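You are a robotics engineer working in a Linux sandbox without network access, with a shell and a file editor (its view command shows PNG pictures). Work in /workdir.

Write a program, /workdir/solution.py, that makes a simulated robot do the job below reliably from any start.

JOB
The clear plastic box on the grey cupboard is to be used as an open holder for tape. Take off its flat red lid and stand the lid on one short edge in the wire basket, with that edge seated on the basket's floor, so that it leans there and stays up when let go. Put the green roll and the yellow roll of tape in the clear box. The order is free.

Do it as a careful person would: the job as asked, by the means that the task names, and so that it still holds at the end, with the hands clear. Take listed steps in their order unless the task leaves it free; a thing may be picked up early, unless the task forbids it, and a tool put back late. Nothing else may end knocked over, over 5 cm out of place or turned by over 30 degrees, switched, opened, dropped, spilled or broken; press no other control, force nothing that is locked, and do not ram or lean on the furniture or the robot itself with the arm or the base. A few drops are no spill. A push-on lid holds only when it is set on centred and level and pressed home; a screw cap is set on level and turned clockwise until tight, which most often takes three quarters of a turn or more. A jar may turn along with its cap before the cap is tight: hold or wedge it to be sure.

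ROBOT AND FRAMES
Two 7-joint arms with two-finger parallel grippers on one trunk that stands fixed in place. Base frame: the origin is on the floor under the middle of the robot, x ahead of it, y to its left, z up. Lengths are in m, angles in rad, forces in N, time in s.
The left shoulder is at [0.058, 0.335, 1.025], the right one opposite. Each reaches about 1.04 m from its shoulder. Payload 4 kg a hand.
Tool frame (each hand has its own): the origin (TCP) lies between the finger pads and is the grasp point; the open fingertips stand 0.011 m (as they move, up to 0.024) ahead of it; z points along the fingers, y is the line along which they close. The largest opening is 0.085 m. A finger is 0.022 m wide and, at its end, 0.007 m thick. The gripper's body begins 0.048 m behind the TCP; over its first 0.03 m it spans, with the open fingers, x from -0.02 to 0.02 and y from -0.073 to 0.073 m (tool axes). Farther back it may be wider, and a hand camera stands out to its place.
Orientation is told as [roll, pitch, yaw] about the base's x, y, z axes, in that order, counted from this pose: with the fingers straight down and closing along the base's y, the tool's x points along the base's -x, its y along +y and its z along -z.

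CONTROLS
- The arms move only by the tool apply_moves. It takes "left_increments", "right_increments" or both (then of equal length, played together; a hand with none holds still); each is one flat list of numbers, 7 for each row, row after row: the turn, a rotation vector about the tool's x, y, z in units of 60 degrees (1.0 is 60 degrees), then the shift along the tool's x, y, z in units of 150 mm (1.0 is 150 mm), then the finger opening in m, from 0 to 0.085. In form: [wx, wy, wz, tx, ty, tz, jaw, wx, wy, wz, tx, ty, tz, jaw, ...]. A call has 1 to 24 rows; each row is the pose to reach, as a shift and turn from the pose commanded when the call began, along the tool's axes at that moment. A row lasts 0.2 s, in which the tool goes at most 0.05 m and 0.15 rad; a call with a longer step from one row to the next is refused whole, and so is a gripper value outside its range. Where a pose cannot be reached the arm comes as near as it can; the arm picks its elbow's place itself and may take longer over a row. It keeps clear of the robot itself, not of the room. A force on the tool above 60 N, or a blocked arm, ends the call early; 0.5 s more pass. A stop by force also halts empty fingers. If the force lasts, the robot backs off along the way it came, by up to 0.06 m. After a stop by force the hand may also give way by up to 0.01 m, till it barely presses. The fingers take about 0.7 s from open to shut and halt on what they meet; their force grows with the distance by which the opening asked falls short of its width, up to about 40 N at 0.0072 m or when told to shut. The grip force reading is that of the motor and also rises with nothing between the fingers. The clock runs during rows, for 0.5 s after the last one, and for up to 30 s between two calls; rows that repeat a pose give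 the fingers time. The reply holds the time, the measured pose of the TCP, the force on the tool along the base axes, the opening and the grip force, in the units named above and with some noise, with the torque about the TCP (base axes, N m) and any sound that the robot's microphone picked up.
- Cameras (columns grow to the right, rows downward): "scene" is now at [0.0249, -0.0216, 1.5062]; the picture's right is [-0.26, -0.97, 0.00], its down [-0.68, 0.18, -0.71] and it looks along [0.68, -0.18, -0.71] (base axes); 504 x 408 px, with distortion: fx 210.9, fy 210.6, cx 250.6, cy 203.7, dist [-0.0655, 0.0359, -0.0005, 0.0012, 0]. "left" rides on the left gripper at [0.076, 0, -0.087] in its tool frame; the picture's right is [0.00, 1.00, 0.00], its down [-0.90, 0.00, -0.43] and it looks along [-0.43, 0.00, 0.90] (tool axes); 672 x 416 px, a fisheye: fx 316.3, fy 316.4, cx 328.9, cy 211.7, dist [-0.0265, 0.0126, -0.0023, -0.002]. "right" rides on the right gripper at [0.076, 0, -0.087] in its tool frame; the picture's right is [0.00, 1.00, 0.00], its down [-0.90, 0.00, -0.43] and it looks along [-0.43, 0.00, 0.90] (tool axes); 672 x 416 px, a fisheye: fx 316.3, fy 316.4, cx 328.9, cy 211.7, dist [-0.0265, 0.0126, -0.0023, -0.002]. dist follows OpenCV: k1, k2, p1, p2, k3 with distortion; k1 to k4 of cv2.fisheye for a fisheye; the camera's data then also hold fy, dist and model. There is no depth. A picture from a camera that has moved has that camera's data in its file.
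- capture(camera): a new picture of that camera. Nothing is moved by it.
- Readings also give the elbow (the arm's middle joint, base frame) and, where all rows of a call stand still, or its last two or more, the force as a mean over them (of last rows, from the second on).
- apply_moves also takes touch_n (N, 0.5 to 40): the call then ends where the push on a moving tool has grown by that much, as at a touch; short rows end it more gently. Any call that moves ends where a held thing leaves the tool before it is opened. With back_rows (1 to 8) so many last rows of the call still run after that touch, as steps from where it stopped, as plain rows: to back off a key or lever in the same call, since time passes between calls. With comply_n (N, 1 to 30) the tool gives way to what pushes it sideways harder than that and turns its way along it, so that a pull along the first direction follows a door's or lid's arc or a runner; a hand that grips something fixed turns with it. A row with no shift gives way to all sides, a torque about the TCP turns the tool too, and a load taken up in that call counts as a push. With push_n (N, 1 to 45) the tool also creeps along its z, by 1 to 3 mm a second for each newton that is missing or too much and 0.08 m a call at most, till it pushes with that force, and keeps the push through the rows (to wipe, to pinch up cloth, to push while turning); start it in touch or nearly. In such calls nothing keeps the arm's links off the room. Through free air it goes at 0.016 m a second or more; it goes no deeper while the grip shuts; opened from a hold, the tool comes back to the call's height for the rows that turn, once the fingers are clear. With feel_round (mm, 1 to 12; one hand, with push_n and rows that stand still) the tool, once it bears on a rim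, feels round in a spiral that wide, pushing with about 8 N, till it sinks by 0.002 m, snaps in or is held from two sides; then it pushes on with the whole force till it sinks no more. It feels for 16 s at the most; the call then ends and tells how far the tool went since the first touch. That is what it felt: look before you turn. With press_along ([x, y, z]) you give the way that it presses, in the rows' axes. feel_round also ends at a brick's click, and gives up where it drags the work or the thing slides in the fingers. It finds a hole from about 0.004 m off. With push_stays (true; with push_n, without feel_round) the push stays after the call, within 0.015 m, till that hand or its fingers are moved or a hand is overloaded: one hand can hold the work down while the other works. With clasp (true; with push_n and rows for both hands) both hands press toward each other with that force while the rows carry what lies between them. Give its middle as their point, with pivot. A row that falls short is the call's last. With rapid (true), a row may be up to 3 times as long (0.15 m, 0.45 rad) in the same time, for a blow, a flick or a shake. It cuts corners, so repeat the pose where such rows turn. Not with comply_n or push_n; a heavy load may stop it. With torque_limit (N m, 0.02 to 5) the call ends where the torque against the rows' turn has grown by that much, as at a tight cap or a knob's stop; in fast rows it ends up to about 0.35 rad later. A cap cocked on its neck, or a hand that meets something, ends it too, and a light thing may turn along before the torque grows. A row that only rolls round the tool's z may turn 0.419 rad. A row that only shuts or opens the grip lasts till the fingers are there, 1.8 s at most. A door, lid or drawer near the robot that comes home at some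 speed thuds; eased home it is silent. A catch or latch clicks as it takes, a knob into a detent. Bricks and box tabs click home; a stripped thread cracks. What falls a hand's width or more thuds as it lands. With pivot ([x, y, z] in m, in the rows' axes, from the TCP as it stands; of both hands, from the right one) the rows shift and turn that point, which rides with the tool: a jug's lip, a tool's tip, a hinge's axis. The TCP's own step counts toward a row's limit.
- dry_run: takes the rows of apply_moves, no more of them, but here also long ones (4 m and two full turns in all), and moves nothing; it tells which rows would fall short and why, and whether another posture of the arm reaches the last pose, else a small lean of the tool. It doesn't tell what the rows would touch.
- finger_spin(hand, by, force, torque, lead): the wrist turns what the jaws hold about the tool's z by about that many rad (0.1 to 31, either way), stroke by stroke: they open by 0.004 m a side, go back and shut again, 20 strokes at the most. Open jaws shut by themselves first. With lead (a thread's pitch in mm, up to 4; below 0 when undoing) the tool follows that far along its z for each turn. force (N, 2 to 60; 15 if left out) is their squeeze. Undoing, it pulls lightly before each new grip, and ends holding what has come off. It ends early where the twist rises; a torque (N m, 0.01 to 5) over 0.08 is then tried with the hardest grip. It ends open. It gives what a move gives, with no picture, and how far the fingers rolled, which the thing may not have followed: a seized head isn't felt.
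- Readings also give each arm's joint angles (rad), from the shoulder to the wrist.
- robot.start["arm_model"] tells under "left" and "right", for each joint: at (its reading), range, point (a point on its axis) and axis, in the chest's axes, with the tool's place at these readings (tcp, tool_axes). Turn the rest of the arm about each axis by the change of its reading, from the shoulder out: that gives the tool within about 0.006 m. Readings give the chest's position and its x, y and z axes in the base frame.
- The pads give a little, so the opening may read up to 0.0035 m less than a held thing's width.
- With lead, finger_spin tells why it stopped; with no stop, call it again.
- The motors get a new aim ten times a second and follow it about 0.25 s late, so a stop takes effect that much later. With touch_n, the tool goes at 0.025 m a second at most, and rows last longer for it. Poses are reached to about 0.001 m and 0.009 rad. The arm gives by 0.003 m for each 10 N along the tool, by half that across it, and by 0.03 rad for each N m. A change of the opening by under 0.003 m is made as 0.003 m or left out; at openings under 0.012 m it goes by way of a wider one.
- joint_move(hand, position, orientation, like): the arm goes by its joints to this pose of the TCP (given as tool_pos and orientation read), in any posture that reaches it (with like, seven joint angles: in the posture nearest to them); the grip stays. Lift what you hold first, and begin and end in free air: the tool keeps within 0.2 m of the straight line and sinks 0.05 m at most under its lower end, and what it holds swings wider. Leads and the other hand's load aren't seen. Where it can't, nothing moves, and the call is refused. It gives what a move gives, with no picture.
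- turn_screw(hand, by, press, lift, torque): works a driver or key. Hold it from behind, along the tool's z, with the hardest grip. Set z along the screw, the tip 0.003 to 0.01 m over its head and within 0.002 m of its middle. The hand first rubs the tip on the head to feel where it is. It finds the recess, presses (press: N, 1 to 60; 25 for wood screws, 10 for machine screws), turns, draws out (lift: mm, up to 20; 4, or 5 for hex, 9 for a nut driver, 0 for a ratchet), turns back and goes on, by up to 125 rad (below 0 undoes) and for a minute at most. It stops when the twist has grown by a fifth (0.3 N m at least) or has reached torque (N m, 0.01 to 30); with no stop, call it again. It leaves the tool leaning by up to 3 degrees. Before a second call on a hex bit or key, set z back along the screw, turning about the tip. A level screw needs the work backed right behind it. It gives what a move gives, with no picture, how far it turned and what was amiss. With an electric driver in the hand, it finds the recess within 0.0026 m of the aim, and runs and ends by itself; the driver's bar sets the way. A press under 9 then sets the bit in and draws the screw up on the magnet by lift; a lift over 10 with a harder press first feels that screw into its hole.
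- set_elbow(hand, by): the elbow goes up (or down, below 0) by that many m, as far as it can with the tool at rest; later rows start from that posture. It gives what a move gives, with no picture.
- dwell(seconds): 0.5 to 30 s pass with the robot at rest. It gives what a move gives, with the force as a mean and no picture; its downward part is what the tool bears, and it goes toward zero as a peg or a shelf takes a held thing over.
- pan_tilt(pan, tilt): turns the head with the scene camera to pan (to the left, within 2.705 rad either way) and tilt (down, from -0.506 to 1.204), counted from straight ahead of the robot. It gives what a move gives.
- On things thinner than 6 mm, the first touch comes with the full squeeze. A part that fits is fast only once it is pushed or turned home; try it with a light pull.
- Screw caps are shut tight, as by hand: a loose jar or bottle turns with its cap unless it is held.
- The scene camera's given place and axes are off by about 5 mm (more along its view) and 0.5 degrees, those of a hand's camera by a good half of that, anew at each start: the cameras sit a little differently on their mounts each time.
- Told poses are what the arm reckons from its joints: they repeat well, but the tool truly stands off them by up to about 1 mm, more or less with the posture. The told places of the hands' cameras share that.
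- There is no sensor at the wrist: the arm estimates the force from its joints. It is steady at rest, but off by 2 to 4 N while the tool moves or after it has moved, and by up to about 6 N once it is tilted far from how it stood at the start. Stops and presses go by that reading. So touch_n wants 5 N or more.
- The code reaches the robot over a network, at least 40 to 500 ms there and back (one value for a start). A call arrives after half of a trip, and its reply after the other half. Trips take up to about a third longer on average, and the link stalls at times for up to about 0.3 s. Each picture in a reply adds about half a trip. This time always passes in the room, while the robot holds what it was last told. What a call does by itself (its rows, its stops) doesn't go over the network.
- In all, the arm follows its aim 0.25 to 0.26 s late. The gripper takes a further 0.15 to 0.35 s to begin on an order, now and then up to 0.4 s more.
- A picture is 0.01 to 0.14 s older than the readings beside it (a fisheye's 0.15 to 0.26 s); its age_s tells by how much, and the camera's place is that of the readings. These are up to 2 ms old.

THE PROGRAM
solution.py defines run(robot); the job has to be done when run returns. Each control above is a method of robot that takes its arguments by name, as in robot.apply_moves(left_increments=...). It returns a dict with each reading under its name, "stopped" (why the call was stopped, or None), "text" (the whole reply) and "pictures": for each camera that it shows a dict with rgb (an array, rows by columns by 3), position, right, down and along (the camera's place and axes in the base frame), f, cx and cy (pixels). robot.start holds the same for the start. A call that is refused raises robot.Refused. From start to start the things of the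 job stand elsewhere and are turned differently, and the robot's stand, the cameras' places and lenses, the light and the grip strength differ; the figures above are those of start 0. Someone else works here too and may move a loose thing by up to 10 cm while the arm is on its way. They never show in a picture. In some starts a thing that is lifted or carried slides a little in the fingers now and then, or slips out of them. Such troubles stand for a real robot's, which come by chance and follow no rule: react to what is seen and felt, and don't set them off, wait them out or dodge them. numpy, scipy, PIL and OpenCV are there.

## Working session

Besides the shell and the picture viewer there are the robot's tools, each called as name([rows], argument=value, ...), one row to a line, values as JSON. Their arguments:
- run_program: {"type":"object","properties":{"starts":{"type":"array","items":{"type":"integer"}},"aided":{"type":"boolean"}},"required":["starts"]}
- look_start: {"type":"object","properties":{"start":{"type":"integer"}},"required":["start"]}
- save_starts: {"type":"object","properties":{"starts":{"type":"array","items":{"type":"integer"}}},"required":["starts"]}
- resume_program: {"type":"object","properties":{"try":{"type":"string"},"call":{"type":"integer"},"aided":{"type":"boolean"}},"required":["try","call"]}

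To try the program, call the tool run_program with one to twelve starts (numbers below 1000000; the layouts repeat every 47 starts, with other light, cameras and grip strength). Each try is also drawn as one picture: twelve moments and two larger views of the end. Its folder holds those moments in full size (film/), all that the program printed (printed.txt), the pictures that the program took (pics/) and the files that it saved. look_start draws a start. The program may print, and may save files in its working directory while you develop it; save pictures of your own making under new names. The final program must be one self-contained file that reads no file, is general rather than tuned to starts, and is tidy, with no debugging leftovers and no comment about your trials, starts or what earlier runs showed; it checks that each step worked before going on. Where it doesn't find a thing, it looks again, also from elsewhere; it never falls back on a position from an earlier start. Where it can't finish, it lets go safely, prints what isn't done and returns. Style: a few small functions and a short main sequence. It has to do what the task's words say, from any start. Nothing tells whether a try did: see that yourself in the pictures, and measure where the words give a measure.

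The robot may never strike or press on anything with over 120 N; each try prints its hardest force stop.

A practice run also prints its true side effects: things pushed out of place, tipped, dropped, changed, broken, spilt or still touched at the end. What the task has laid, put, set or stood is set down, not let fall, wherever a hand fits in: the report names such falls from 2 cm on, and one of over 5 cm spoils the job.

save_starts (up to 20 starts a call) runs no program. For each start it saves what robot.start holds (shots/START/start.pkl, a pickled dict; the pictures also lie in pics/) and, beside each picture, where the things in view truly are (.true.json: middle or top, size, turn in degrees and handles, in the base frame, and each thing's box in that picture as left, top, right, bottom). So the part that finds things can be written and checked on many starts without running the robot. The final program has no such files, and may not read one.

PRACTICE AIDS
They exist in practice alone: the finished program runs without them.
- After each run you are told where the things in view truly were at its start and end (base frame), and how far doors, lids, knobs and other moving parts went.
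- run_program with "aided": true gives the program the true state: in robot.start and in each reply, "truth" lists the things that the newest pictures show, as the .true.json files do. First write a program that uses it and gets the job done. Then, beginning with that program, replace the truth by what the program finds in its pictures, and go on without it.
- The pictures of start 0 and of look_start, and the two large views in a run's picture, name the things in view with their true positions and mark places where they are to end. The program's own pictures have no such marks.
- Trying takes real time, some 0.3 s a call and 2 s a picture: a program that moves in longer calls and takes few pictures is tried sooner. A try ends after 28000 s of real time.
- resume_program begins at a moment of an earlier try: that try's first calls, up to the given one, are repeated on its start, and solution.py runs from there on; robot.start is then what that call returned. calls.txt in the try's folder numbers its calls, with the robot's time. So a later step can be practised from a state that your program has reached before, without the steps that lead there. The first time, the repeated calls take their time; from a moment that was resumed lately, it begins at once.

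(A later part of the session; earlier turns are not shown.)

View /workdir/m.png

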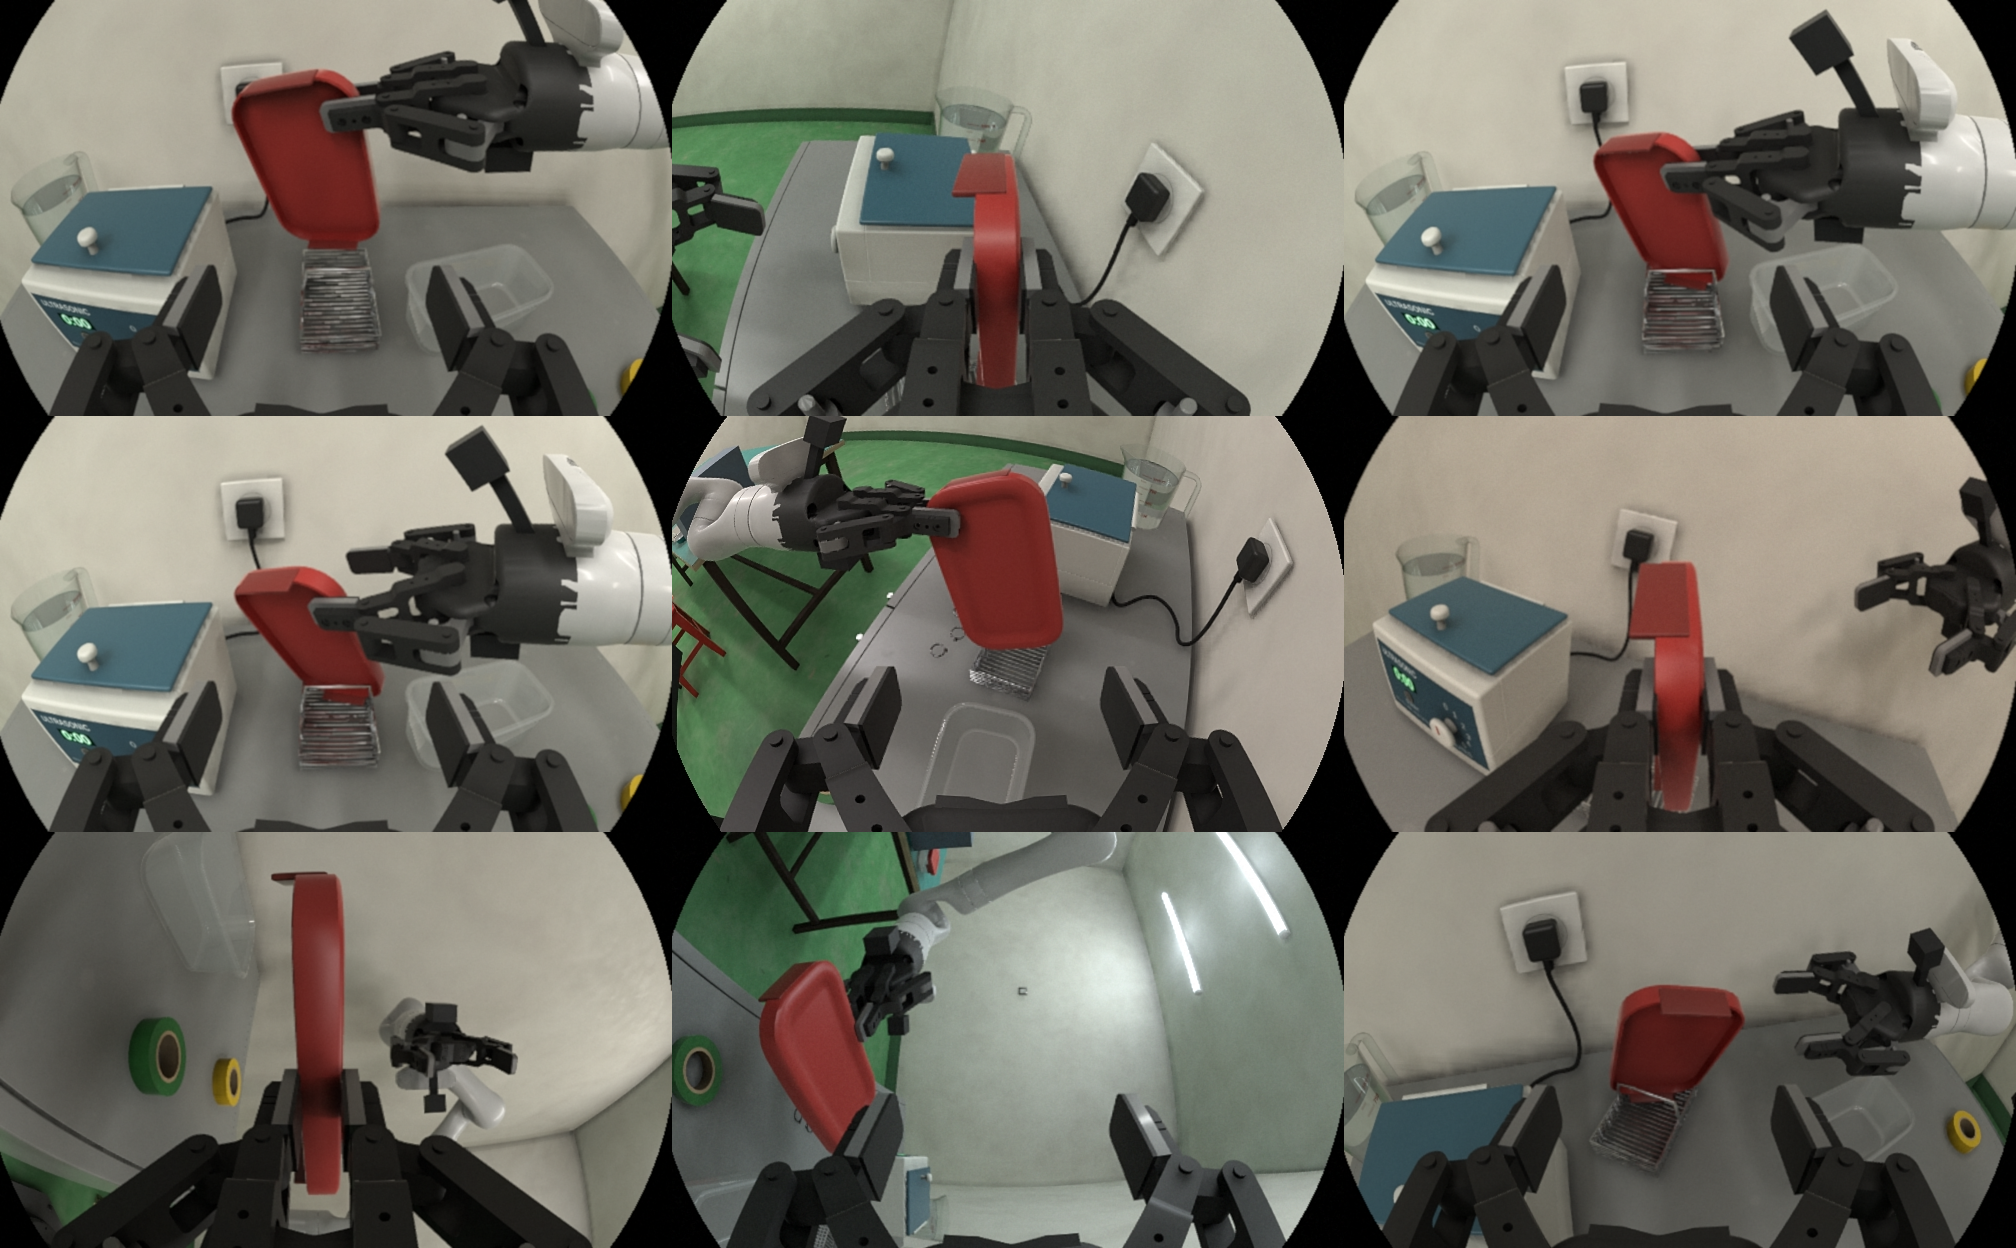

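```bash
cd /workdir && ls -la . src dev && cat src/a_base.py src/b_vision.py
```

```text
.:
total 11560
drwxr-xr-x  9 agent agent    4096 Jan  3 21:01 .
drwxr-xr-x 22 root  root     4096 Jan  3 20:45 ..
drwxr-xr-x  2 agent agent    4096 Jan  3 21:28 __pycache__
drwxr-xr-x  2 agent agent    4096 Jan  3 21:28 dev
-rw-r--r--  1 agent agent     575 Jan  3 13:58 ls_true.py
-rw-r--r--  1 agent agent 2890308 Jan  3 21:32 m.png
drwxr-xr-x  2 agent agent    4096 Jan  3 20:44 pics
drwxr-xr-x 48 agent agent    4096 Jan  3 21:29 runs
-rw-r--r--  1 agent agent 3327547 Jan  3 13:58 sheet0.png
-rw-r--r--  1 agent agent 3044392 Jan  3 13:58 sheet12.png
-rw-r--r--  1 agent agent 2474465 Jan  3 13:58 sheet24.png
drwxr-xr-x 36 agent agent    4096 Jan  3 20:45 shots
-rw-r--r--  1 agent agent   47615 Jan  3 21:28 solution.py
drwxr-xr-x  2 agent agent    4096 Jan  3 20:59 src
drwxr-xr-x  3 agent agent    4096 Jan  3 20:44 start0

dev:
total 220
drwxr-xr-x 2 agent agent 4096 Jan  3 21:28 .
drwxr-xr-x 9 agent agent 4096 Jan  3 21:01 ..
-rwxr-xr-x 1 agent agent  201 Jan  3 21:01 build.sh
-rw-r--r-- 1 agent agent 2337 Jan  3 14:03 cam.py
-rw-r--r-- 1 agent agent  512 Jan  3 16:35 data.py
-rw-r--r-- 1 agent agent 1110 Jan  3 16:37 draw.py
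-rw-r--r-- 1 agent agent 5051 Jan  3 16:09 dyn.py
-rw-r--r-- 1 agent agent  917 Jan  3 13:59 e1.py
-rw-r--r-- 1 agent agent  817 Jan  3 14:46 e10.py
-rw-r--r-- 1 agent agent  866 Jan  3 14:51 e11.py
-rw-r--r-- 1 agent agent  945 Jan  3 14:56 e12.py
-rw-r--r-- 1 agent agent 1888 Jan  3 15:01 e13.py
-rw-r--r-- 1 agent agent 1845 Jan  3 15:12 e14.py
-rw-r--r-- 1 agent agent 1697 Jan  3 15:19 e15.py
-rw-r--r-- 1 agent agent 1761 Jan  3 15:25 e16.py
-rw-r--r-- 1 agent agent 1580 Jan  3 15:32 e17.py
-rw-r--r-- 1 agent agent 1324 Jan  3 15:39 e18.py
-rw-r--r-- 1 agent agent 1409 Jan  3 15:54 e19.py
-rw-r--r-- 1 agent agent 1007 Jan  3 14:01 e2.py
-rw-r--r-- 1 agent agent  499 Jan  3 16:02 e20.py
-rw-r--r-- 1 agent agent  995 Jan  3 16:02 e21.py
-rw-r--r-- 1 agent agent 2061 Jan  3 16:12 e22.py
-rw-r--r-- 1 agent agent 1089 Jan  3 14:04 e3.py
-rw-r--r-- 1 agent agent 1093 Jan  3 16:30 e30.py
-rw-r--r-- 1 agent agent  606 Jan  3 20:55 e31.py
-rw-r--r-- 1 agent agent  814 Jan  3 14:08 e4.py
-rw-r--r-- 1 agent agent 1248 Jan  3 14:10 e5.py
-rw-r--r-- 1 agent agent  757 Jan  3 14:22 e6.py
-rw-r--r-- 1 agent agent 1988 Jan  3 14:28 e7.py
-rw-r--r-- 1 agent agent 1147 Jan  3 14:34 e8.py
-rw-r--r-- 1 agent agent  816 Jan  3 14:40 e9.py
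-rw-r--r-- 1 agent agent 1124 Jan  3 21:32 env.py
-rw-r--r-- 1 agent agent 2947 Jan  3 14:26 fit.py
-rw-r--r-- 1 agent agent 2821 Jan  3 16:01 fit2.py
-rw-r--r-- 1 agent agent 1645 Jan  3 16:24 grid2.py
-rw-r--r-- 1 agent agent 1180 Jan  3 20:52 layouts.py
-rw-r--r-- 1 agent agent 6174 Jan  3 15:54 lib0.py
-rw-r--r-- 1 agent agent  539 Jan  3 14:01 mont.py
-rw-r--r-- 1 agent agent 1008 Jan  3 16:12 path.py
-rwxr-xr-x 1 agent agent  182 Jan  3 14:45 pr.sh
-rw-r--r-- 1 agent agent 1147 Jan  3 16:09 srch.py
-rw-r--r-- 1 agent agent 1437 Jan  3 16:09 srch2.py
-rw-r--r-- 1 agent agent  750 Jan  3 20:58 t1.py
-rw-r--r-- 1 agent agent 1050 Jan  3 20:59 t2.py
-rw-r--r-- 1 agent agent  836 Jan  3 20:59 t3.py
-rw-r--r-- 1 agent agent  617 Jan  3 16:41 t_bk.py
-rw-r--r-- 1 agent agent 1303 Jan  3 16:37 t_cal.py
-rw-r--r-- 1 agent agent 1359 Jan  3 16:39 t_model.py
-rw-r--r-- 1 agent agent 1496 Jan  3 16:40 t_pad.py
-rwxr-xr-x 1 agent agent  127 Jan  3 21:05 tr.sh
-rw-r--r-- 1 agent agent 3508 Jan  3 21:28 wrap.py
-rw-r--r-- 1 agent agent 1944 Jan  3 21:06 x1.py
-rw-r--r-- 1 agent agent  523 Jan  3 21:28 x2.py

src:
total 72
drwxr-xr-x 2 agent agent 4096 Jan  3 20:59 .
drwxr-xr-x 9 agent agent 4096 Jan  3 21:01 ..
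-rw-r--r-- 1 agent agent 2532 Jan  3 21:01 a_base.py
-rw-r--r-- 1 agent agent 9692 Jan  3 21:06 b_vision.py
-rw-r--r-- 1 agent agent 7204 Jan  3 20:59 c_arm.py
-rw-r--r-- 1 agent agent 4903 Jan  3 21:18 d_robot.py
-rw-r--r-- 1 agent agent 4918 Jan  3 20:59 e_look.py
-rw-r--r-- 1 agent agent 4475 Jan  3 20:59 f_rolls.py
-rw-r--r-- 1 agent agent 9555 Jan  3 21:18 g_lid.py
-rw-r--r-- 1 agent agent  305 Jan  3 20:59 h_main.py
"""Takes the lid off the clear box, stands it in the wire basket and puts both rolls of tape in the box.

Poses are 4x4 matrices in the base frame; lengths are in m and angles in degrees unless named otherwise.
"""
from itertools import product

import cv2
import numpy as np
from numpy.linalg import inv, norm
from scipy.ndimage import gaussian_filter, map_coordinates, uniform_filter, uniform_filter1d
from scipy.optimize import least_squares, minimize
from scipy.spatial import ConvexHull
from scipy.spatial.transform import Rotation

TOP = 0.80  # height of the cupboard's top
HANDS = ("left", "right")
OTHER = {"left": "right", "right": "left"}
OPEN = 0.085


class Failed(Exception):
    """A step did not work."""


def cheapest(plans, lack):
    """The plan with the least cost, without that cost, which is its first item."""
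    best = min(plans, key=lambda plan: plan[0], default=[np.inf])
    if best[0] == np.inf:
        raise Failed(lack)
    return best[1:]


# ---------------------------------------------------------------- poses

def pose(place=(0, 0, 0), axes=np.eye(3)):
    matrix = np.eye(4)
    matrix[:3, :3], matrix[:3, 3] = axes, place
    return matrix


def shift(x=0.0, y=0.0, z=0.0):
    return pose((x, y, z))


def turn(axes, *angles):
    """Successive turns about the named axes of the moving frame."""
    return pose(axes=Rotation.from_euler(axes.upper(), angles if axes[1:] else angles[0], degrees=True).as_matrix())


def nudge(step):
    """Six numbers, a shift and a rotation vector in rad, as a pose."""
    return pose(step[:3], Rotation.from_rotvec(step[3:]).as_matrix())


def difference(start, end):
    """The six numbers that lead from one pose to another, in the axes of the first."""
    step = inv(start) @ end
    return np.concatenate([step[..., :3, 3], Rotation.from_matrix(step[..., :3, :3]).as_rotvec()], axis=-1)


def near(first, second, distance, angle=180):
    step = difference(first, second)
    return norm(step[:3]) <= distance and np.degrees(norm(step[3:])) <= angle


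def apply(matrix, points):
    return np.asarray(points) @ matrix[:3, :3].T + matrix[:3, 3]


def heading(vector):
    return np.degrees(np.arctan2(vector[1], vector[0]))


def flat(place, yaw=0.0):
    """A level pose on the cupboard's top."""
    return shift(place[0], place[1], TOP) @ turn("z", yaw)


def aim(yaw, pitch, roll=0.0):
    """Tool axes with the fingers along that heading, pitched down, and the camera on top for no roll."""
    return turn("zyz", yaw, 90 + pitch, 180 + roll)


# ---------------------------------------------------------------- pictures

def rounded(half_x, half_y, radius, z):
    angle = np.radians(np.concatenate([np.linspace(a + 0.01, a + 89.99, 8) for a in (0, 90, 180, 270)]))
    ring = np.column_stack([np.cos(angle), np.sin(angle)])
    return np.column_stack([np.sign(ring) * [half_x - radius, half_y - radius] + radius * ring, np.full(32, z)])


# The lid's frame: origin in the middle of its top face, x along its length, z out of that face.
LID = [np.vstack([rounded(0.079, 0.043, 0.024, 0), rounded(0.0853, 0.0493, 0.03, -0.004),
                  rounded(0.085, 0.049, 0.03, -0.018)])]
LID += [np.array(list(product((end * 0.084, end * 0.086), (-0.024, 0.024), (-0.006, -0.0275)))) for end in (-1, 1)]
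LID_ON_BOX = shift(z=0.068)
ROLL = [np.vstack([rounded(0.031, 0.031, 0.031, 0), rounded(0.031, 0.031, 0.031, 0.019)])]
COLOURS = {"red": (lambda r, g, b: r - np.maximum(g, b), 0.17),
           "green": (lambda r, g, b: g - np.maximum(r, b), 0.11),
           "yellow": (lambda r, g, b: np.minimum(r, g) - b, 0.17)}


class Picture:
    """A picture with its camera: x to the right, y down, z along the view."""

    def __init__(self, data):
        rgb = cv2.GaussianBlur(np.asarray(data["rgb"], np.float32), (0, 0), 0.6)
        cast = np.median(rgb[np.ptp(rgb, axis=2) < 0.3 * rgb.max(axis=2) - 8], axis=0)
        self.rgb = rgb * (cast.mean() / cast)
        self.grey = np.log(self.rgb.mean(axis=2) + 10)
        self.pose = pose(data["position"], np.column_stack([data["right"], data["down"], data["along"]]))
        self.focal, self.centre = np.array([data["f"], data["fy"]]), np.array([data["cx"], data["cy"]])
        self.dist, self.fisheye = np.array(data["dist"], float), data["model"] == "fisheye"

    def bend(self, angle):
        """Distance from the picture's centre, in focal lengths, of a ray at that angle to the view."""
        if self.fisheye:
            return angle * np.polyval([*self.dist[::-1], 1], angle ** 2)
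        radius = np.tan(np.minimum(angle, 1.2))
        return radius * np.polyval([*self.dist[[4, 1, 0]], 1], radius ** 2)

    def pixels(self, points):
        local = apply(inv(self.pose), points)
        radius = norm(local[..., :2], axis=-1, keepdims=True) + 1e-9
        angle = np.minimum(np.arctan2(radius, local[..., 2:]), 1.5)
        return local[..., :2] / radius * self.bend(angle) * self.focal + self.centre

    def rays(self, pixels):
        offset = (np.asarray(pixels, float) - self.centre) / self.focal
        radius, table = norm(offset, axis=-1, keepdims=True) + 1e-9, np.linspace(0, 1.3, 400)
        angle = np.interp(radius, self.bend(table), table)
        return np.concatenate([offset / radius * np.sin(angle), np.cos(angle)], axis=-1) @ self.pose[:3, :3].T

    def on_level(self, pixels, z):
        rays, eye = self.rays(pixels), self.pose[:3, 3]
        return eye + rays * (z - eye[2]) / np.minimum(rays[..., 2:], -1e-3)

    def sample(self, image, points):
        pixels = self.pixels(points)
        return map_coordinates(image, [pixels[..., 1], pixels[..., 0]], order=1, mode="nearest")

    def mask(self, colour):
        measure, level = COLOURS[colour]
        return measure(*self.rgb.transpose(2, 0, 1)) > level * (self.rgb.sum(axis=2) + 30)

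    def outlines(self, colour):
        """The outer borders, in pixels, of the patches of that colour, taken where it is half as strong."""
        mask, strength = self.mask(colour).astype(np.float32), COLOURS[colour][0](*self.rgb.transpose(2, 0, 1))
        near = np.ones((7, 7))
        excess = strength - (cv2.dilate(strength, near) + cv2.erode(strength, near)) / 2
        excess += 300 * (cv2.erode(mask, near[2:, 2:]) + cv2.dilate(mask, near[2:, 2:]) - 1)
        inside = (cv2.resize(excess, None, fx=3, fy=3) > 0).astype(np.uint8)
        borders = cv2.findContours(inside, cv2.RETR_EXTERNAL, cv2.CHAIN_APPROX_NONE)[0]
        return [(border[::4, 0] - 1) / 3 for border in borders if cv2.contourArea(border) > 300]


def pad_edges():
    """Points on the edges of the open finger pads (tool frame), and a small step to the brighter side of each."""
    edges = [((10.2, 44, -23), (10.2, 44, 8), (0, 0.5, 0)), ((-11.4, 42.6, -22), (-11.4, 42.6, 7), (-1, 0, 0)),
             ((-8, 42.6, 11.3), (8, 42.6, 11.3), (0, 0, 1)), ((10.2, 45, -25.8), (10.2, 49, -25.8), (0, 0, 0.6)),
             ((10.2, 49.4, -23), (10.2, 49.4, -3), (0, -0.5, 0))]
    lines = [(np.linspace(a, b, 8) * side, np.tile(step, (8, 1)) * side)
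             for a, b, step in edges for side in ([1, 1, 1], [1, -1, 1])]
    return [np.vstack(part) / 1000 for part in zip(*lines)]


def mount_error(picture, tool):
    """How a hand's camera truly sits, from where it shows the open fingers: a correction in its own axes."""
    points, steps = pad_edges()
    sides = apply(inv(picture.pose) @ tool, np.array([points + steps, points - steps]))
    spread = np.array([0.002, 0.002, 0.004, 0.002, 0.002, 0.005])

    def cost(errors, grey):
        seen = np.array([apply(picture.pose @ inv(nudge(error * spread)), sides) for error in errors])
        bright, dark = picture.sample(grey, seen).transpose(1, 0, 2)
        return 0.1 * (np.array(errors) ** 2).sum(axis=1) - np.tanh(3 * (bright - dark)).sum(axis=1)

    grid = np.array([[*place, 0, 0, 0] for place in product(np.arange(-3.6, 3.7, 0.45), repeat=3)])
    best = grid[cost(grid, gaussian_filter(picture.grey, 1.2)).argmin()]
    best = minimize(lambda error: cost([error], picture.grey)[0], best, method="Nelder-Mead",
                    options={"initial_simplex": best + 0.3 * np.eye(7, 6)}).x
    return nudge(best * spread)


def fit_outline(views, parts, guess, spread):
    """Moves a body of convex parts onto its outlines in (picture, pixels) views.

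    spread tells how far each of its six coordinates may be off. Returns the pose and the share of the outline
    that fits it.
    """
    planes = []
    for picture, pixels in views:
        eye, to = picture.pose[:3, 3], guess[:3, 3] - picture.pose[:3, 3]
        facing = inv(pose(eye) @ aim(heading(to), -np.degrees(np.arcsin(to[2] / norm(to)))))
        rays = picture.rays(pixels) @ facing[:3, :3].T
        planes.append((facing, rays[:, :2] / np.maximum(rays[:, 2:], 0.05), picture.focal[0]))

    def gaps(step):
        found = []
        for facing, border, focal in planes:
            corners = [apply(facing @ guess @ nudge(step * spread), part) for part in parts]
            hulls = [ConvexHull(c[:, :2] / np.maximum(c[:, 2:], 0.01)).equations for c in corners]
            found.append(focal * np.min([(border @ h[:, :2].T + h[:, 2]).max(axis=1) for h in hulls], axis=0))
        return np.concatenate(found)

    step = np.zeros(6)
    for scale in (15, 4, 1.2):
        step = least_squares(lambda s: np.r_[scale * np.arctan(gaps(s) / scale), s], step, max_nfev=25,
                             x_scale="jac", ftol=1e-4).x
    return guess @ nudge(step * spread), np.mean(np.abs(gaps(step)) < 1.5)


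def grid(frame, xs, ys):
    return apply(frame, np.stack([*np.meshgrid(xs, ys), np.zeros((len(ys), len(xs)))], axis=-1))


def fine_pattern(picture):
    """1 where the picture shows fine grey detail, such as wires."""
    detail = gaussian_filter(np.abs(picture.grey - gaussian_filter(picture.grey, 1.5)), 1.0)
    coloured = np.ptp(picture.rgb, axis=2) > 0.35 * picture.rgb.max(axis=2) + 5
    black = uniform_filter(picture.grey, 3) < np.median(picture.grey) - 0.9
    grey = cv2.dilate((coloured | black).astype(np.uint8), np.ones((5, 5))) == 0
    return (grey & (detail > 0.004 + 1.8 * np.median(detail[grey]))).astype(float)


def basket_guess(picture, room):
    """The place on the cupboard that looks most like wire mesh."""
    points = grid(room @ shift(z=0.02), np.arange(-0.34, 0.42, 0.002), np.arange(-0.21, 0.24, 0.002))
    mesh = picture.sample(fine_pattern(picture), points) * ~inside(CLEANER, apply(inv(room), points), 0.02)
    mesh = gaussian_filter(uniform_filter(mesh, 35, mode="constant"), 5)
    return points[np.unravel_index(mesh.argmax(), mesh.shape)]


def fit_basket(picture, place):
    """Finds the basket within 3 cm of a place by its rim, handle and mesh. Returns its pose and the match."""
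    steps, pattern = np.arange(-100, 101) / 1000, fine_pattern(picture)

    def at(image, dx=0, dy=0):
        return image[70 + dy:131 + dy, 70 + dx:131 + dx]

    def wires(image, axis, length):
        ridge = image - (np.roll(image, 3, axis) + np.roll(image, -3, axis)) / 2
        return uniform_filter1d(np.clip(ridge, -0.15, 0.15), length, 1 - axis)

    def match(yaw):
        floor, rim, bar = (grid(flat(place, yaw) @ shift(z=z), steps, steps) for z in (0.006, 0.031, 0.0585))
        grey, mesh = picture.sample(picture.grey, rim), picture.sample(pattern, rim) * picture.sample(pattern, floor)
        sides, ends, handle = wires(grey, 0, 115), wires(grey, 1, 67), wires(picture.sample(picture.grey, bar), 1, 57)
        score = 1.5 * (at(sides, dy=35) + at(sides, dy=-35)) + at(ends, 59) + at(ends, -59) + at(handle)
        score += at(3 * uniform_filter(np.abs(ends), (5, 117)) + 1.5 * uniform_filter(mesh, (73, 121)))
        row, column = np.unravel_index(score.argmax(), score.shape)
        return score.max(), yaw, steps[70 + column], steps[70 + row]

    rough = max(map(match, np.arange(0, 180, 3)))[1]
    score, yaw, x, y = max(map(match, rough + np.arange(-3, 3.1, 0.5)))
    return flat(place, yaw) @ shift(x, y), score


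def inside(block, points, margin=0.0):
    low, high = np.array(block)
    return ((points > low - margin) & (points < high + margin)).all(axis=-1)


CLEANER = ((0.27, -0.085, 0), (0.63, 0.105, 0.15))
```

```bash
cd /workdir && cat src/c_arm.py src/d_robot.py
```

```text
# ---------------------------------------------------------------- what the arms reach and what they would touch

SHOULDER = {"left": np.array([0.06, 0.33, 1.025]), "right": np.array([0.06, -0.33, 1.025])}
SENSE = {"left": np.array([-1, 1, 1, 1, 1, 1, 1]), "right": np.array([1, 1, -1, 1, -1, 1, -1])}
LIMITS = np.array([3.054, 2.199, 3.054, 2.53, 3.054, 2.042, 3.054])
LINKS = (0.4208, 0.3143, 0.3095)
REACH = 0.727
CAMERA = shift(0.076, 0, -0.087) @ turn("yz", -25.57, 90)

# Upright blocks in each thing's frame: middle x and y, half sizes, bottom, top, corner radius, wall thickness.
# What must not be brushed is drawn larger than it is.
BLOCKS = {"room": [(0.1425, 0.0175, 0.4875, 0.2225, -0.8, -0.005, 0, 1),  # cupboard
                   (0, -0.7, 2, 0.5, -0.8, 2, 0, 1),  # wall
                   (0.445, 0.01, 0.185, 0.105, 0, 0.15, 0, 1),  # cleaner
                   (0.255, -0.2, 0.03, 0.025, 0, 0.21, 0, 1),  # its plug
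                   (0.275, -0.14, 0.025, 0.06, 0, 0.07, 0, 1)],  # its cord
          "box": [(0, 0, 0.081, 0.045, 0.05, 0.061, 0.028, 0.008), (0, 0, 0.076, 0.04, 0, 0.05, 0.024, 0.003)],
          "lid": [(0, 0, 0.091, 0.055, -0.023, 0.006, 0.036, 1), (0, 0, 0.091, 0.031, -0.034, 0, 0, 1)],
          "basket": [(0, 0, 0.062, 0.039, 0, 0.033, 0, 1), (0, 0, 0.003, 0.038, 0, 0.061, 0, 1)],
          "green": [(0, 0, 0.031, 0.031, 0, 0.019, 0.031, 1)],
          "yellow": [(0, 0, 0.031, 0.031, 0, 0.019, 0.031, 1)]}


def joint_pair(swing, bend):
    return Rotation.from_euler("ZY", np.column_stack([swing, bend])).as_matrix()


def forward(hand, joints):
    """The tool's poses at these sets of joint angles."""
    q, tools = (joints * SENSE[hand]).T, np.array([pose(SHOULDER[hand])] * len(joints))
    for swing, bend, length in zip([*q[:6:2], q[6] + np.pi], [*q[1::2], 0 * q[6]], [*LINKS, 0]):
        tools[:, :3, :3] = tools[:, :3, :3] @ joint_pair(swing, bend)
        tools = tools @ shift(z=length)
    return tools


def to_wrist(hand, tools):
    return tools[..., :3, 3] - LINKS[2] * tools[..., :3, 2] - SHOULDER[hand]


def inverse(hand, tools, swivel=0.2, flip=1):
    """Joint angles for these poses, with the elbow swung outward by swivel (rad) and the wrist bent either way."""
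    def angles(axes, vectors, sign=1):
        x, y, z = np.einsum("nij,ni->jn", axes, vectors)
        return np.arctan2(sign * y, sign * x), sign * np.arctan2(np.hypot(x, y), z)

    axes, reach, q = np.array([np.eye(3)] * len(tools)), to_wrist(hand, tools), []
    span = norm(reach, axis=1, keepdims=True)
    along = (LINKS[0] ** 2 - LINKS[1] ** 2 + span ** 2) / (2 * span)
    outward = joint_pair(*angles(axes, reach)) @ [-np.cos(swivel), -SENSE[hand][0] * np.sin(swivel), 0]
    elbow = along * reach / span + np.sqrt(np.maximum(LINKS[0] ** 2 - along ** 2, 1e-4)) * outward
    for link, sign in ((elbow, 1), (reach - elbow, 1), (tools[:, :3, 2], flip)):
        q += angles(axes, link, sign)
        axes = axes @ joint_pair(*q[-2:])
    return np.column_stack([*q, angles(axes, -tools[:, :3, 0])[0]]) * SENSE[hand]


def reaches(hand, tools):
    bends = np.abs(inverse(hand, tools)[:, 1::2])
    return (norm(to_wrist(hand, tools), axis=1) < REACH) & (bends < LIMITS[1::2] - 0.1).all(axis=1)


def strain(hand, tools):
    """A cost that grows as poses stretch the arm or bend its joints far."""
    bends = np.abs(inverse(hand, tools)[:, 1::2]) - LIMITS[1::2]
    return 10 * np.maximum(norm(to_wrist(hand, tools), axis=1) - 0.68, 0) + 2 * np.maximum(bends + 0.6, 0).sum(axis=1)


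def path(poses, step=0.045, angle=0.14):
    """Poses along straight lines through the given ones, no farther apart than a row may go."""
    found = []
    for start, end in zip(poses, poses[1:]):
        way = difference(start, end)
        count = int(max(norm(way[:3]) / step, norm(way[3:]) / min(angle, 12 * step))) + 1
        found += [start @ nudge(way * (i + 1) / count) for i in range(count)]
    return np.array(found)


def posture(hand, poses, now):
    """Joint angles for the first pose that leave the joints the most room on the way through the others."""
    tools, rated = path([poses[0], *poses]), []
    for swivel, flip in product((0.2, 0.55, -0.15, 0.9), (1, -1)):
        q = np.unwrap(inverse(hand, tools, swivel, flip), axis=0)
        spare = min((LIMITS - np.abs(q)).min(), 0.45)
        rated.append((0.3 * abs(swivel - 0.2) + 0.04 * np.abs(q[0] - now).max() - spare, q[0]))
    return min(rated, key=lambda pair: pair[0])[1]


def tip(jaw):
    """How far the fingertips stand ahead of the TCP at that opening."""
    return np.sqrt(0.0575 ** 2 - (jaw / 2 - 0.0056) ** 2) - 0.033


def hand_balls(jaw):
    """The hand as balls (x, y, z, radius) in the tool's frame."""
    half, end = jaw / 2, tip(jaw)
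    finger = [(0.0075, half + 0.0035, end - 0.0035, 0.0035), (0.005, half + 0.0065, end - 0.02, 0.0065),
              (0.003, half + 0.011, end - 0.036, 0.011), (0.006, half + 0.018, end - 0.05, 0.014),
              (0.004, half / 2 + 0.036, end - 0.07, 0.014), (0.002, 0.051 + jaw / 10, -0.066 - jaw / 5, 0.012)]
    body = [(0, 0, z, 0.04) for z in (-0.1, -0.13)] + [(0, 0, z, 0.047) for z in (-0.18, -0.22, -0.26, -0.31)]
    body += [(0.08, 0, -0.102, 0.024), (0.058, 0.025, -0.17, 0.027), (0.058, -0.025, -0.17, 0.027),
             (-0.044, 0, -0.115, 0.017)]
    return np.vstack([np.array(finger) * [x, y, 1, 1] for x in (-1, 1) for y in (-1, 1)] + [body])


def held(balls, grip):
    return np.c_[apply(inv(grip), balls[:, :3]), balls[:, 3]]


def beyond(*gaps):
    """Signed distance to a block from the signed distances to its faces."""
    return norm(np.maximum(gaps, 0), axis=0) + np.minimum(np.max(gaps, axis=0), 0)


def clearance(tools, balls, scene, *ignored):
    """For each pose, the least distance between balls that ride with it and the things of the scene."""
    least = np.ones(len(tools))
    for name in scene.keys() - ignored:
        x, y, z = (inv(scene[name]) @ tools @ np.c_[balls[:, :3], np.ones(len(balls))].T).transpose(1, 0, 2)[:3]
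        for mid_x, mid_y, half_x, half_y, low, high, radius, wall in BLOCKS[name]:
            side = beyond(np.abs(x - mid_x) - half_x + radius, np.abs(y - mid_y) - half_y + radius) - radius
            gap = beyond(np.maximum(side, -side - wall), np.maximum(low - z, z - high))
            least = np.minimum(least, (gap - balls[:, 3]).min(axis=1))
    return least


def between_hands(tools, jaw, other, other_jaw):
    """For each pose of one hand, its least distance from the other hand."""
    own, others = hand_balls(jaw), hand_balls(other_jaw)
    centres = np.array([apply(inv(other) @ tool, own[:, :3]) for tool in tools])
    return (norm(centres[:, :, None] - others[:, :3], axis=-1) - own[:, 3:] - others[:, 3]).min(axis=(1, 2))


def lifted(hand, tool, height, balls=hand_balls(OPEN)):
    """The pose raised until the balls are over that height, and drawn back into the arm's reach."""
    tool = shift(z=max(0, height - (apply(tool, balls[:, :3])[:, 2] - balls[:, 3]).min())) @ tool
    reach = to_wrist(hand, tool)
    allowed = np.sqrt(REACH ** 2 - reach[2] ** 2) - 0.001
    return shift(*reach[:2] * min(0, allowed / norm(reach[:2]) - 1)) @ tool


# ---------------------------------------------------------------- the robot

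OVER_ALL = TOP + 0.21


class Arms:
    """The robot's controls in terms of poses, with the latest readings."""

    def __init__(self, robot):
        self.robot, self.readings = robot, robot.start
        self.jaw = dict.fromkeys(HANDS, OPEN)
        self.mount = {hand: mount_error(Picture(robot.start["pictures"][hand]), self.tool(hand)) for hand in HANDS}

    def call(self, control, **arguments):
        try:
            self.readings = getattr(self.robot, control)(**arguments)
        except self.robot.Refused as refusal:
            raise Failed(f"{control} was refused: {refusal}") from None

    def tool(self, hand):
        axes = Rotation.from_euler("xyz", self.readings[f"{hand}_orientation"]).as_matrix() * [-1, 1, -1]
        return pose(self.readings[f"{hand}_tool_pos"], axes)

    def joints(self, hand):
        return np.array(self.readings[f"{hand}_joint angles"])

    def width(self, hand):
        return self.readings[f"{hand}_grip_width"]

    def picture(self, camera):
        self.call("dwell", seconds=0.5)
        picture = Picture(self.robot.capture(camera=camera)["pictures"][camera])
        picture.pose = picture.pose @ self.mount.get(camera, np.eye(4))
        return picture

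    def rows(self, hand, poses):
        steps = [difference(self.tool(hand), target) for target in poses]
        rows = [[*step[3:] / np.radians(60), *step[:3] / 0.15, self.jaw[hand]] for step in steps]
        return {f"{hand}_increments": np.ravel(rows).tolist()}

    def grip(self, hand, *openings):
        """Drives the fingers to each opening in turn and tells where they halted."""
        for self.jaw[hand] in openings:
            self.call("apply_moves", **self.rows(hand, [self.tool(hand)] * 2))
        return self.width(hand)

    def feel(self, hand, *targets, step=0.045, **limits):
        """Goes through the poses on straight lines and tells whether something stopped the hand."""
        poses = path([self.tool(hand), *targets], step)
        for first in range(0, len(poses), 20):
            self.call("apply_moves", **self.rows(hand, poses[first:first + 20]), **limits)
            if self.readings["stopped"]:
                return True
        return False

    def move(self, hand, *targets, **options):
        if self.feel(hand, *targets, **options) or not near(self.tool(hand), targets[-1], 0.008, 4):
            raise Failed(f"the {hand} hand did not get there: {self.readings['stopped'] or 'out of reach'}")

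    def swing(self, hand, target, like):
        angles = Rotation.from_matrix(target[:3, :3] * [-1, 1, -1]).as_euler("xyz")
        self.call("joint_move", hand=hand, position=target[:3, 3].tolist(), orientation=angles.tolist(),
                  like=like.tolist())

    def rise(self, hand):
        high = lifted(hand, self.tool(hand), OVER_ALL)
        if not near(high, self.tool(hand), 0.005):
            self.move(hand, high)

    def travel(self, hand, scene, target, *later):
        """Takes an empty hand over all things to a pose, in a posture that also suits the later poses."""
        high = lifted(hand, target, OVER_ALL)
        self.rise(hand)
        like = posture(hand, [high, target, *later], self.joints(hand))
        swept = forward(hand, np.linspace(self.joints(hand), like, 30))
        if clearance(swept, hand_balls(OPEN), scene).min() < 0.015 or np.abs(like - self.joints(hand)).max() > 3.2:
            self.rest(hand, scene)
            self.swing(hand, lifted(hand, pose(self.tool(hand)[:3, 3], high[:3, :3]), OVER_ALL + 0.06), like)
        self.swing(hand, high, like)
        self.move(hand, target)

    def carry(self, hand, scene, load, *targets):
        """Takes a held thing, given as balls in the tool's frame, to the poses by the lowest free way."""
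        balls = np.vstack([hand_balls(0.02), load])
        for height in np.arange(TOP + 0.03, OVER_ALL + 0.01, 0.02):
            way = [lifted(hand, tool, height, balls) for tool in (self.tool(hand), targets[0])]
            if clearance(path(way, 0.02), balls, scene).min() > 0.015:
                break
        self.move(hand, way[0], step=0.025)
        if "in reach" not in self.robot.dry_run(**self.rows(hand, path(way, 0.2, 0.3)))["text"]:
            self.swing(hand, lifted(hand, way[1], OVER_ALL, balls), posture(hand, [way[1], *targets], self.joints(hand)))
        self.move(hand, way[1], targets[0], step=0.025)

    def rest(self, hand, scene):
        """Parks an arm high up and beside the work."""
        bearing = heading(scene["room"][:3, 3] - SHOULDER[hand]) + (42 if hand == "left" else -18)
        joints = np.array([np.radians(bearing), 0.25, 0, 1.3, 0, 1.25, 0]) * SENSE[hand]
        if np.abs(joints - self.joints(hand)).max() > 0.3:
            self.rise(hand)
            self.swing(hand, forward(hand, joints[None])[0], joints)
```

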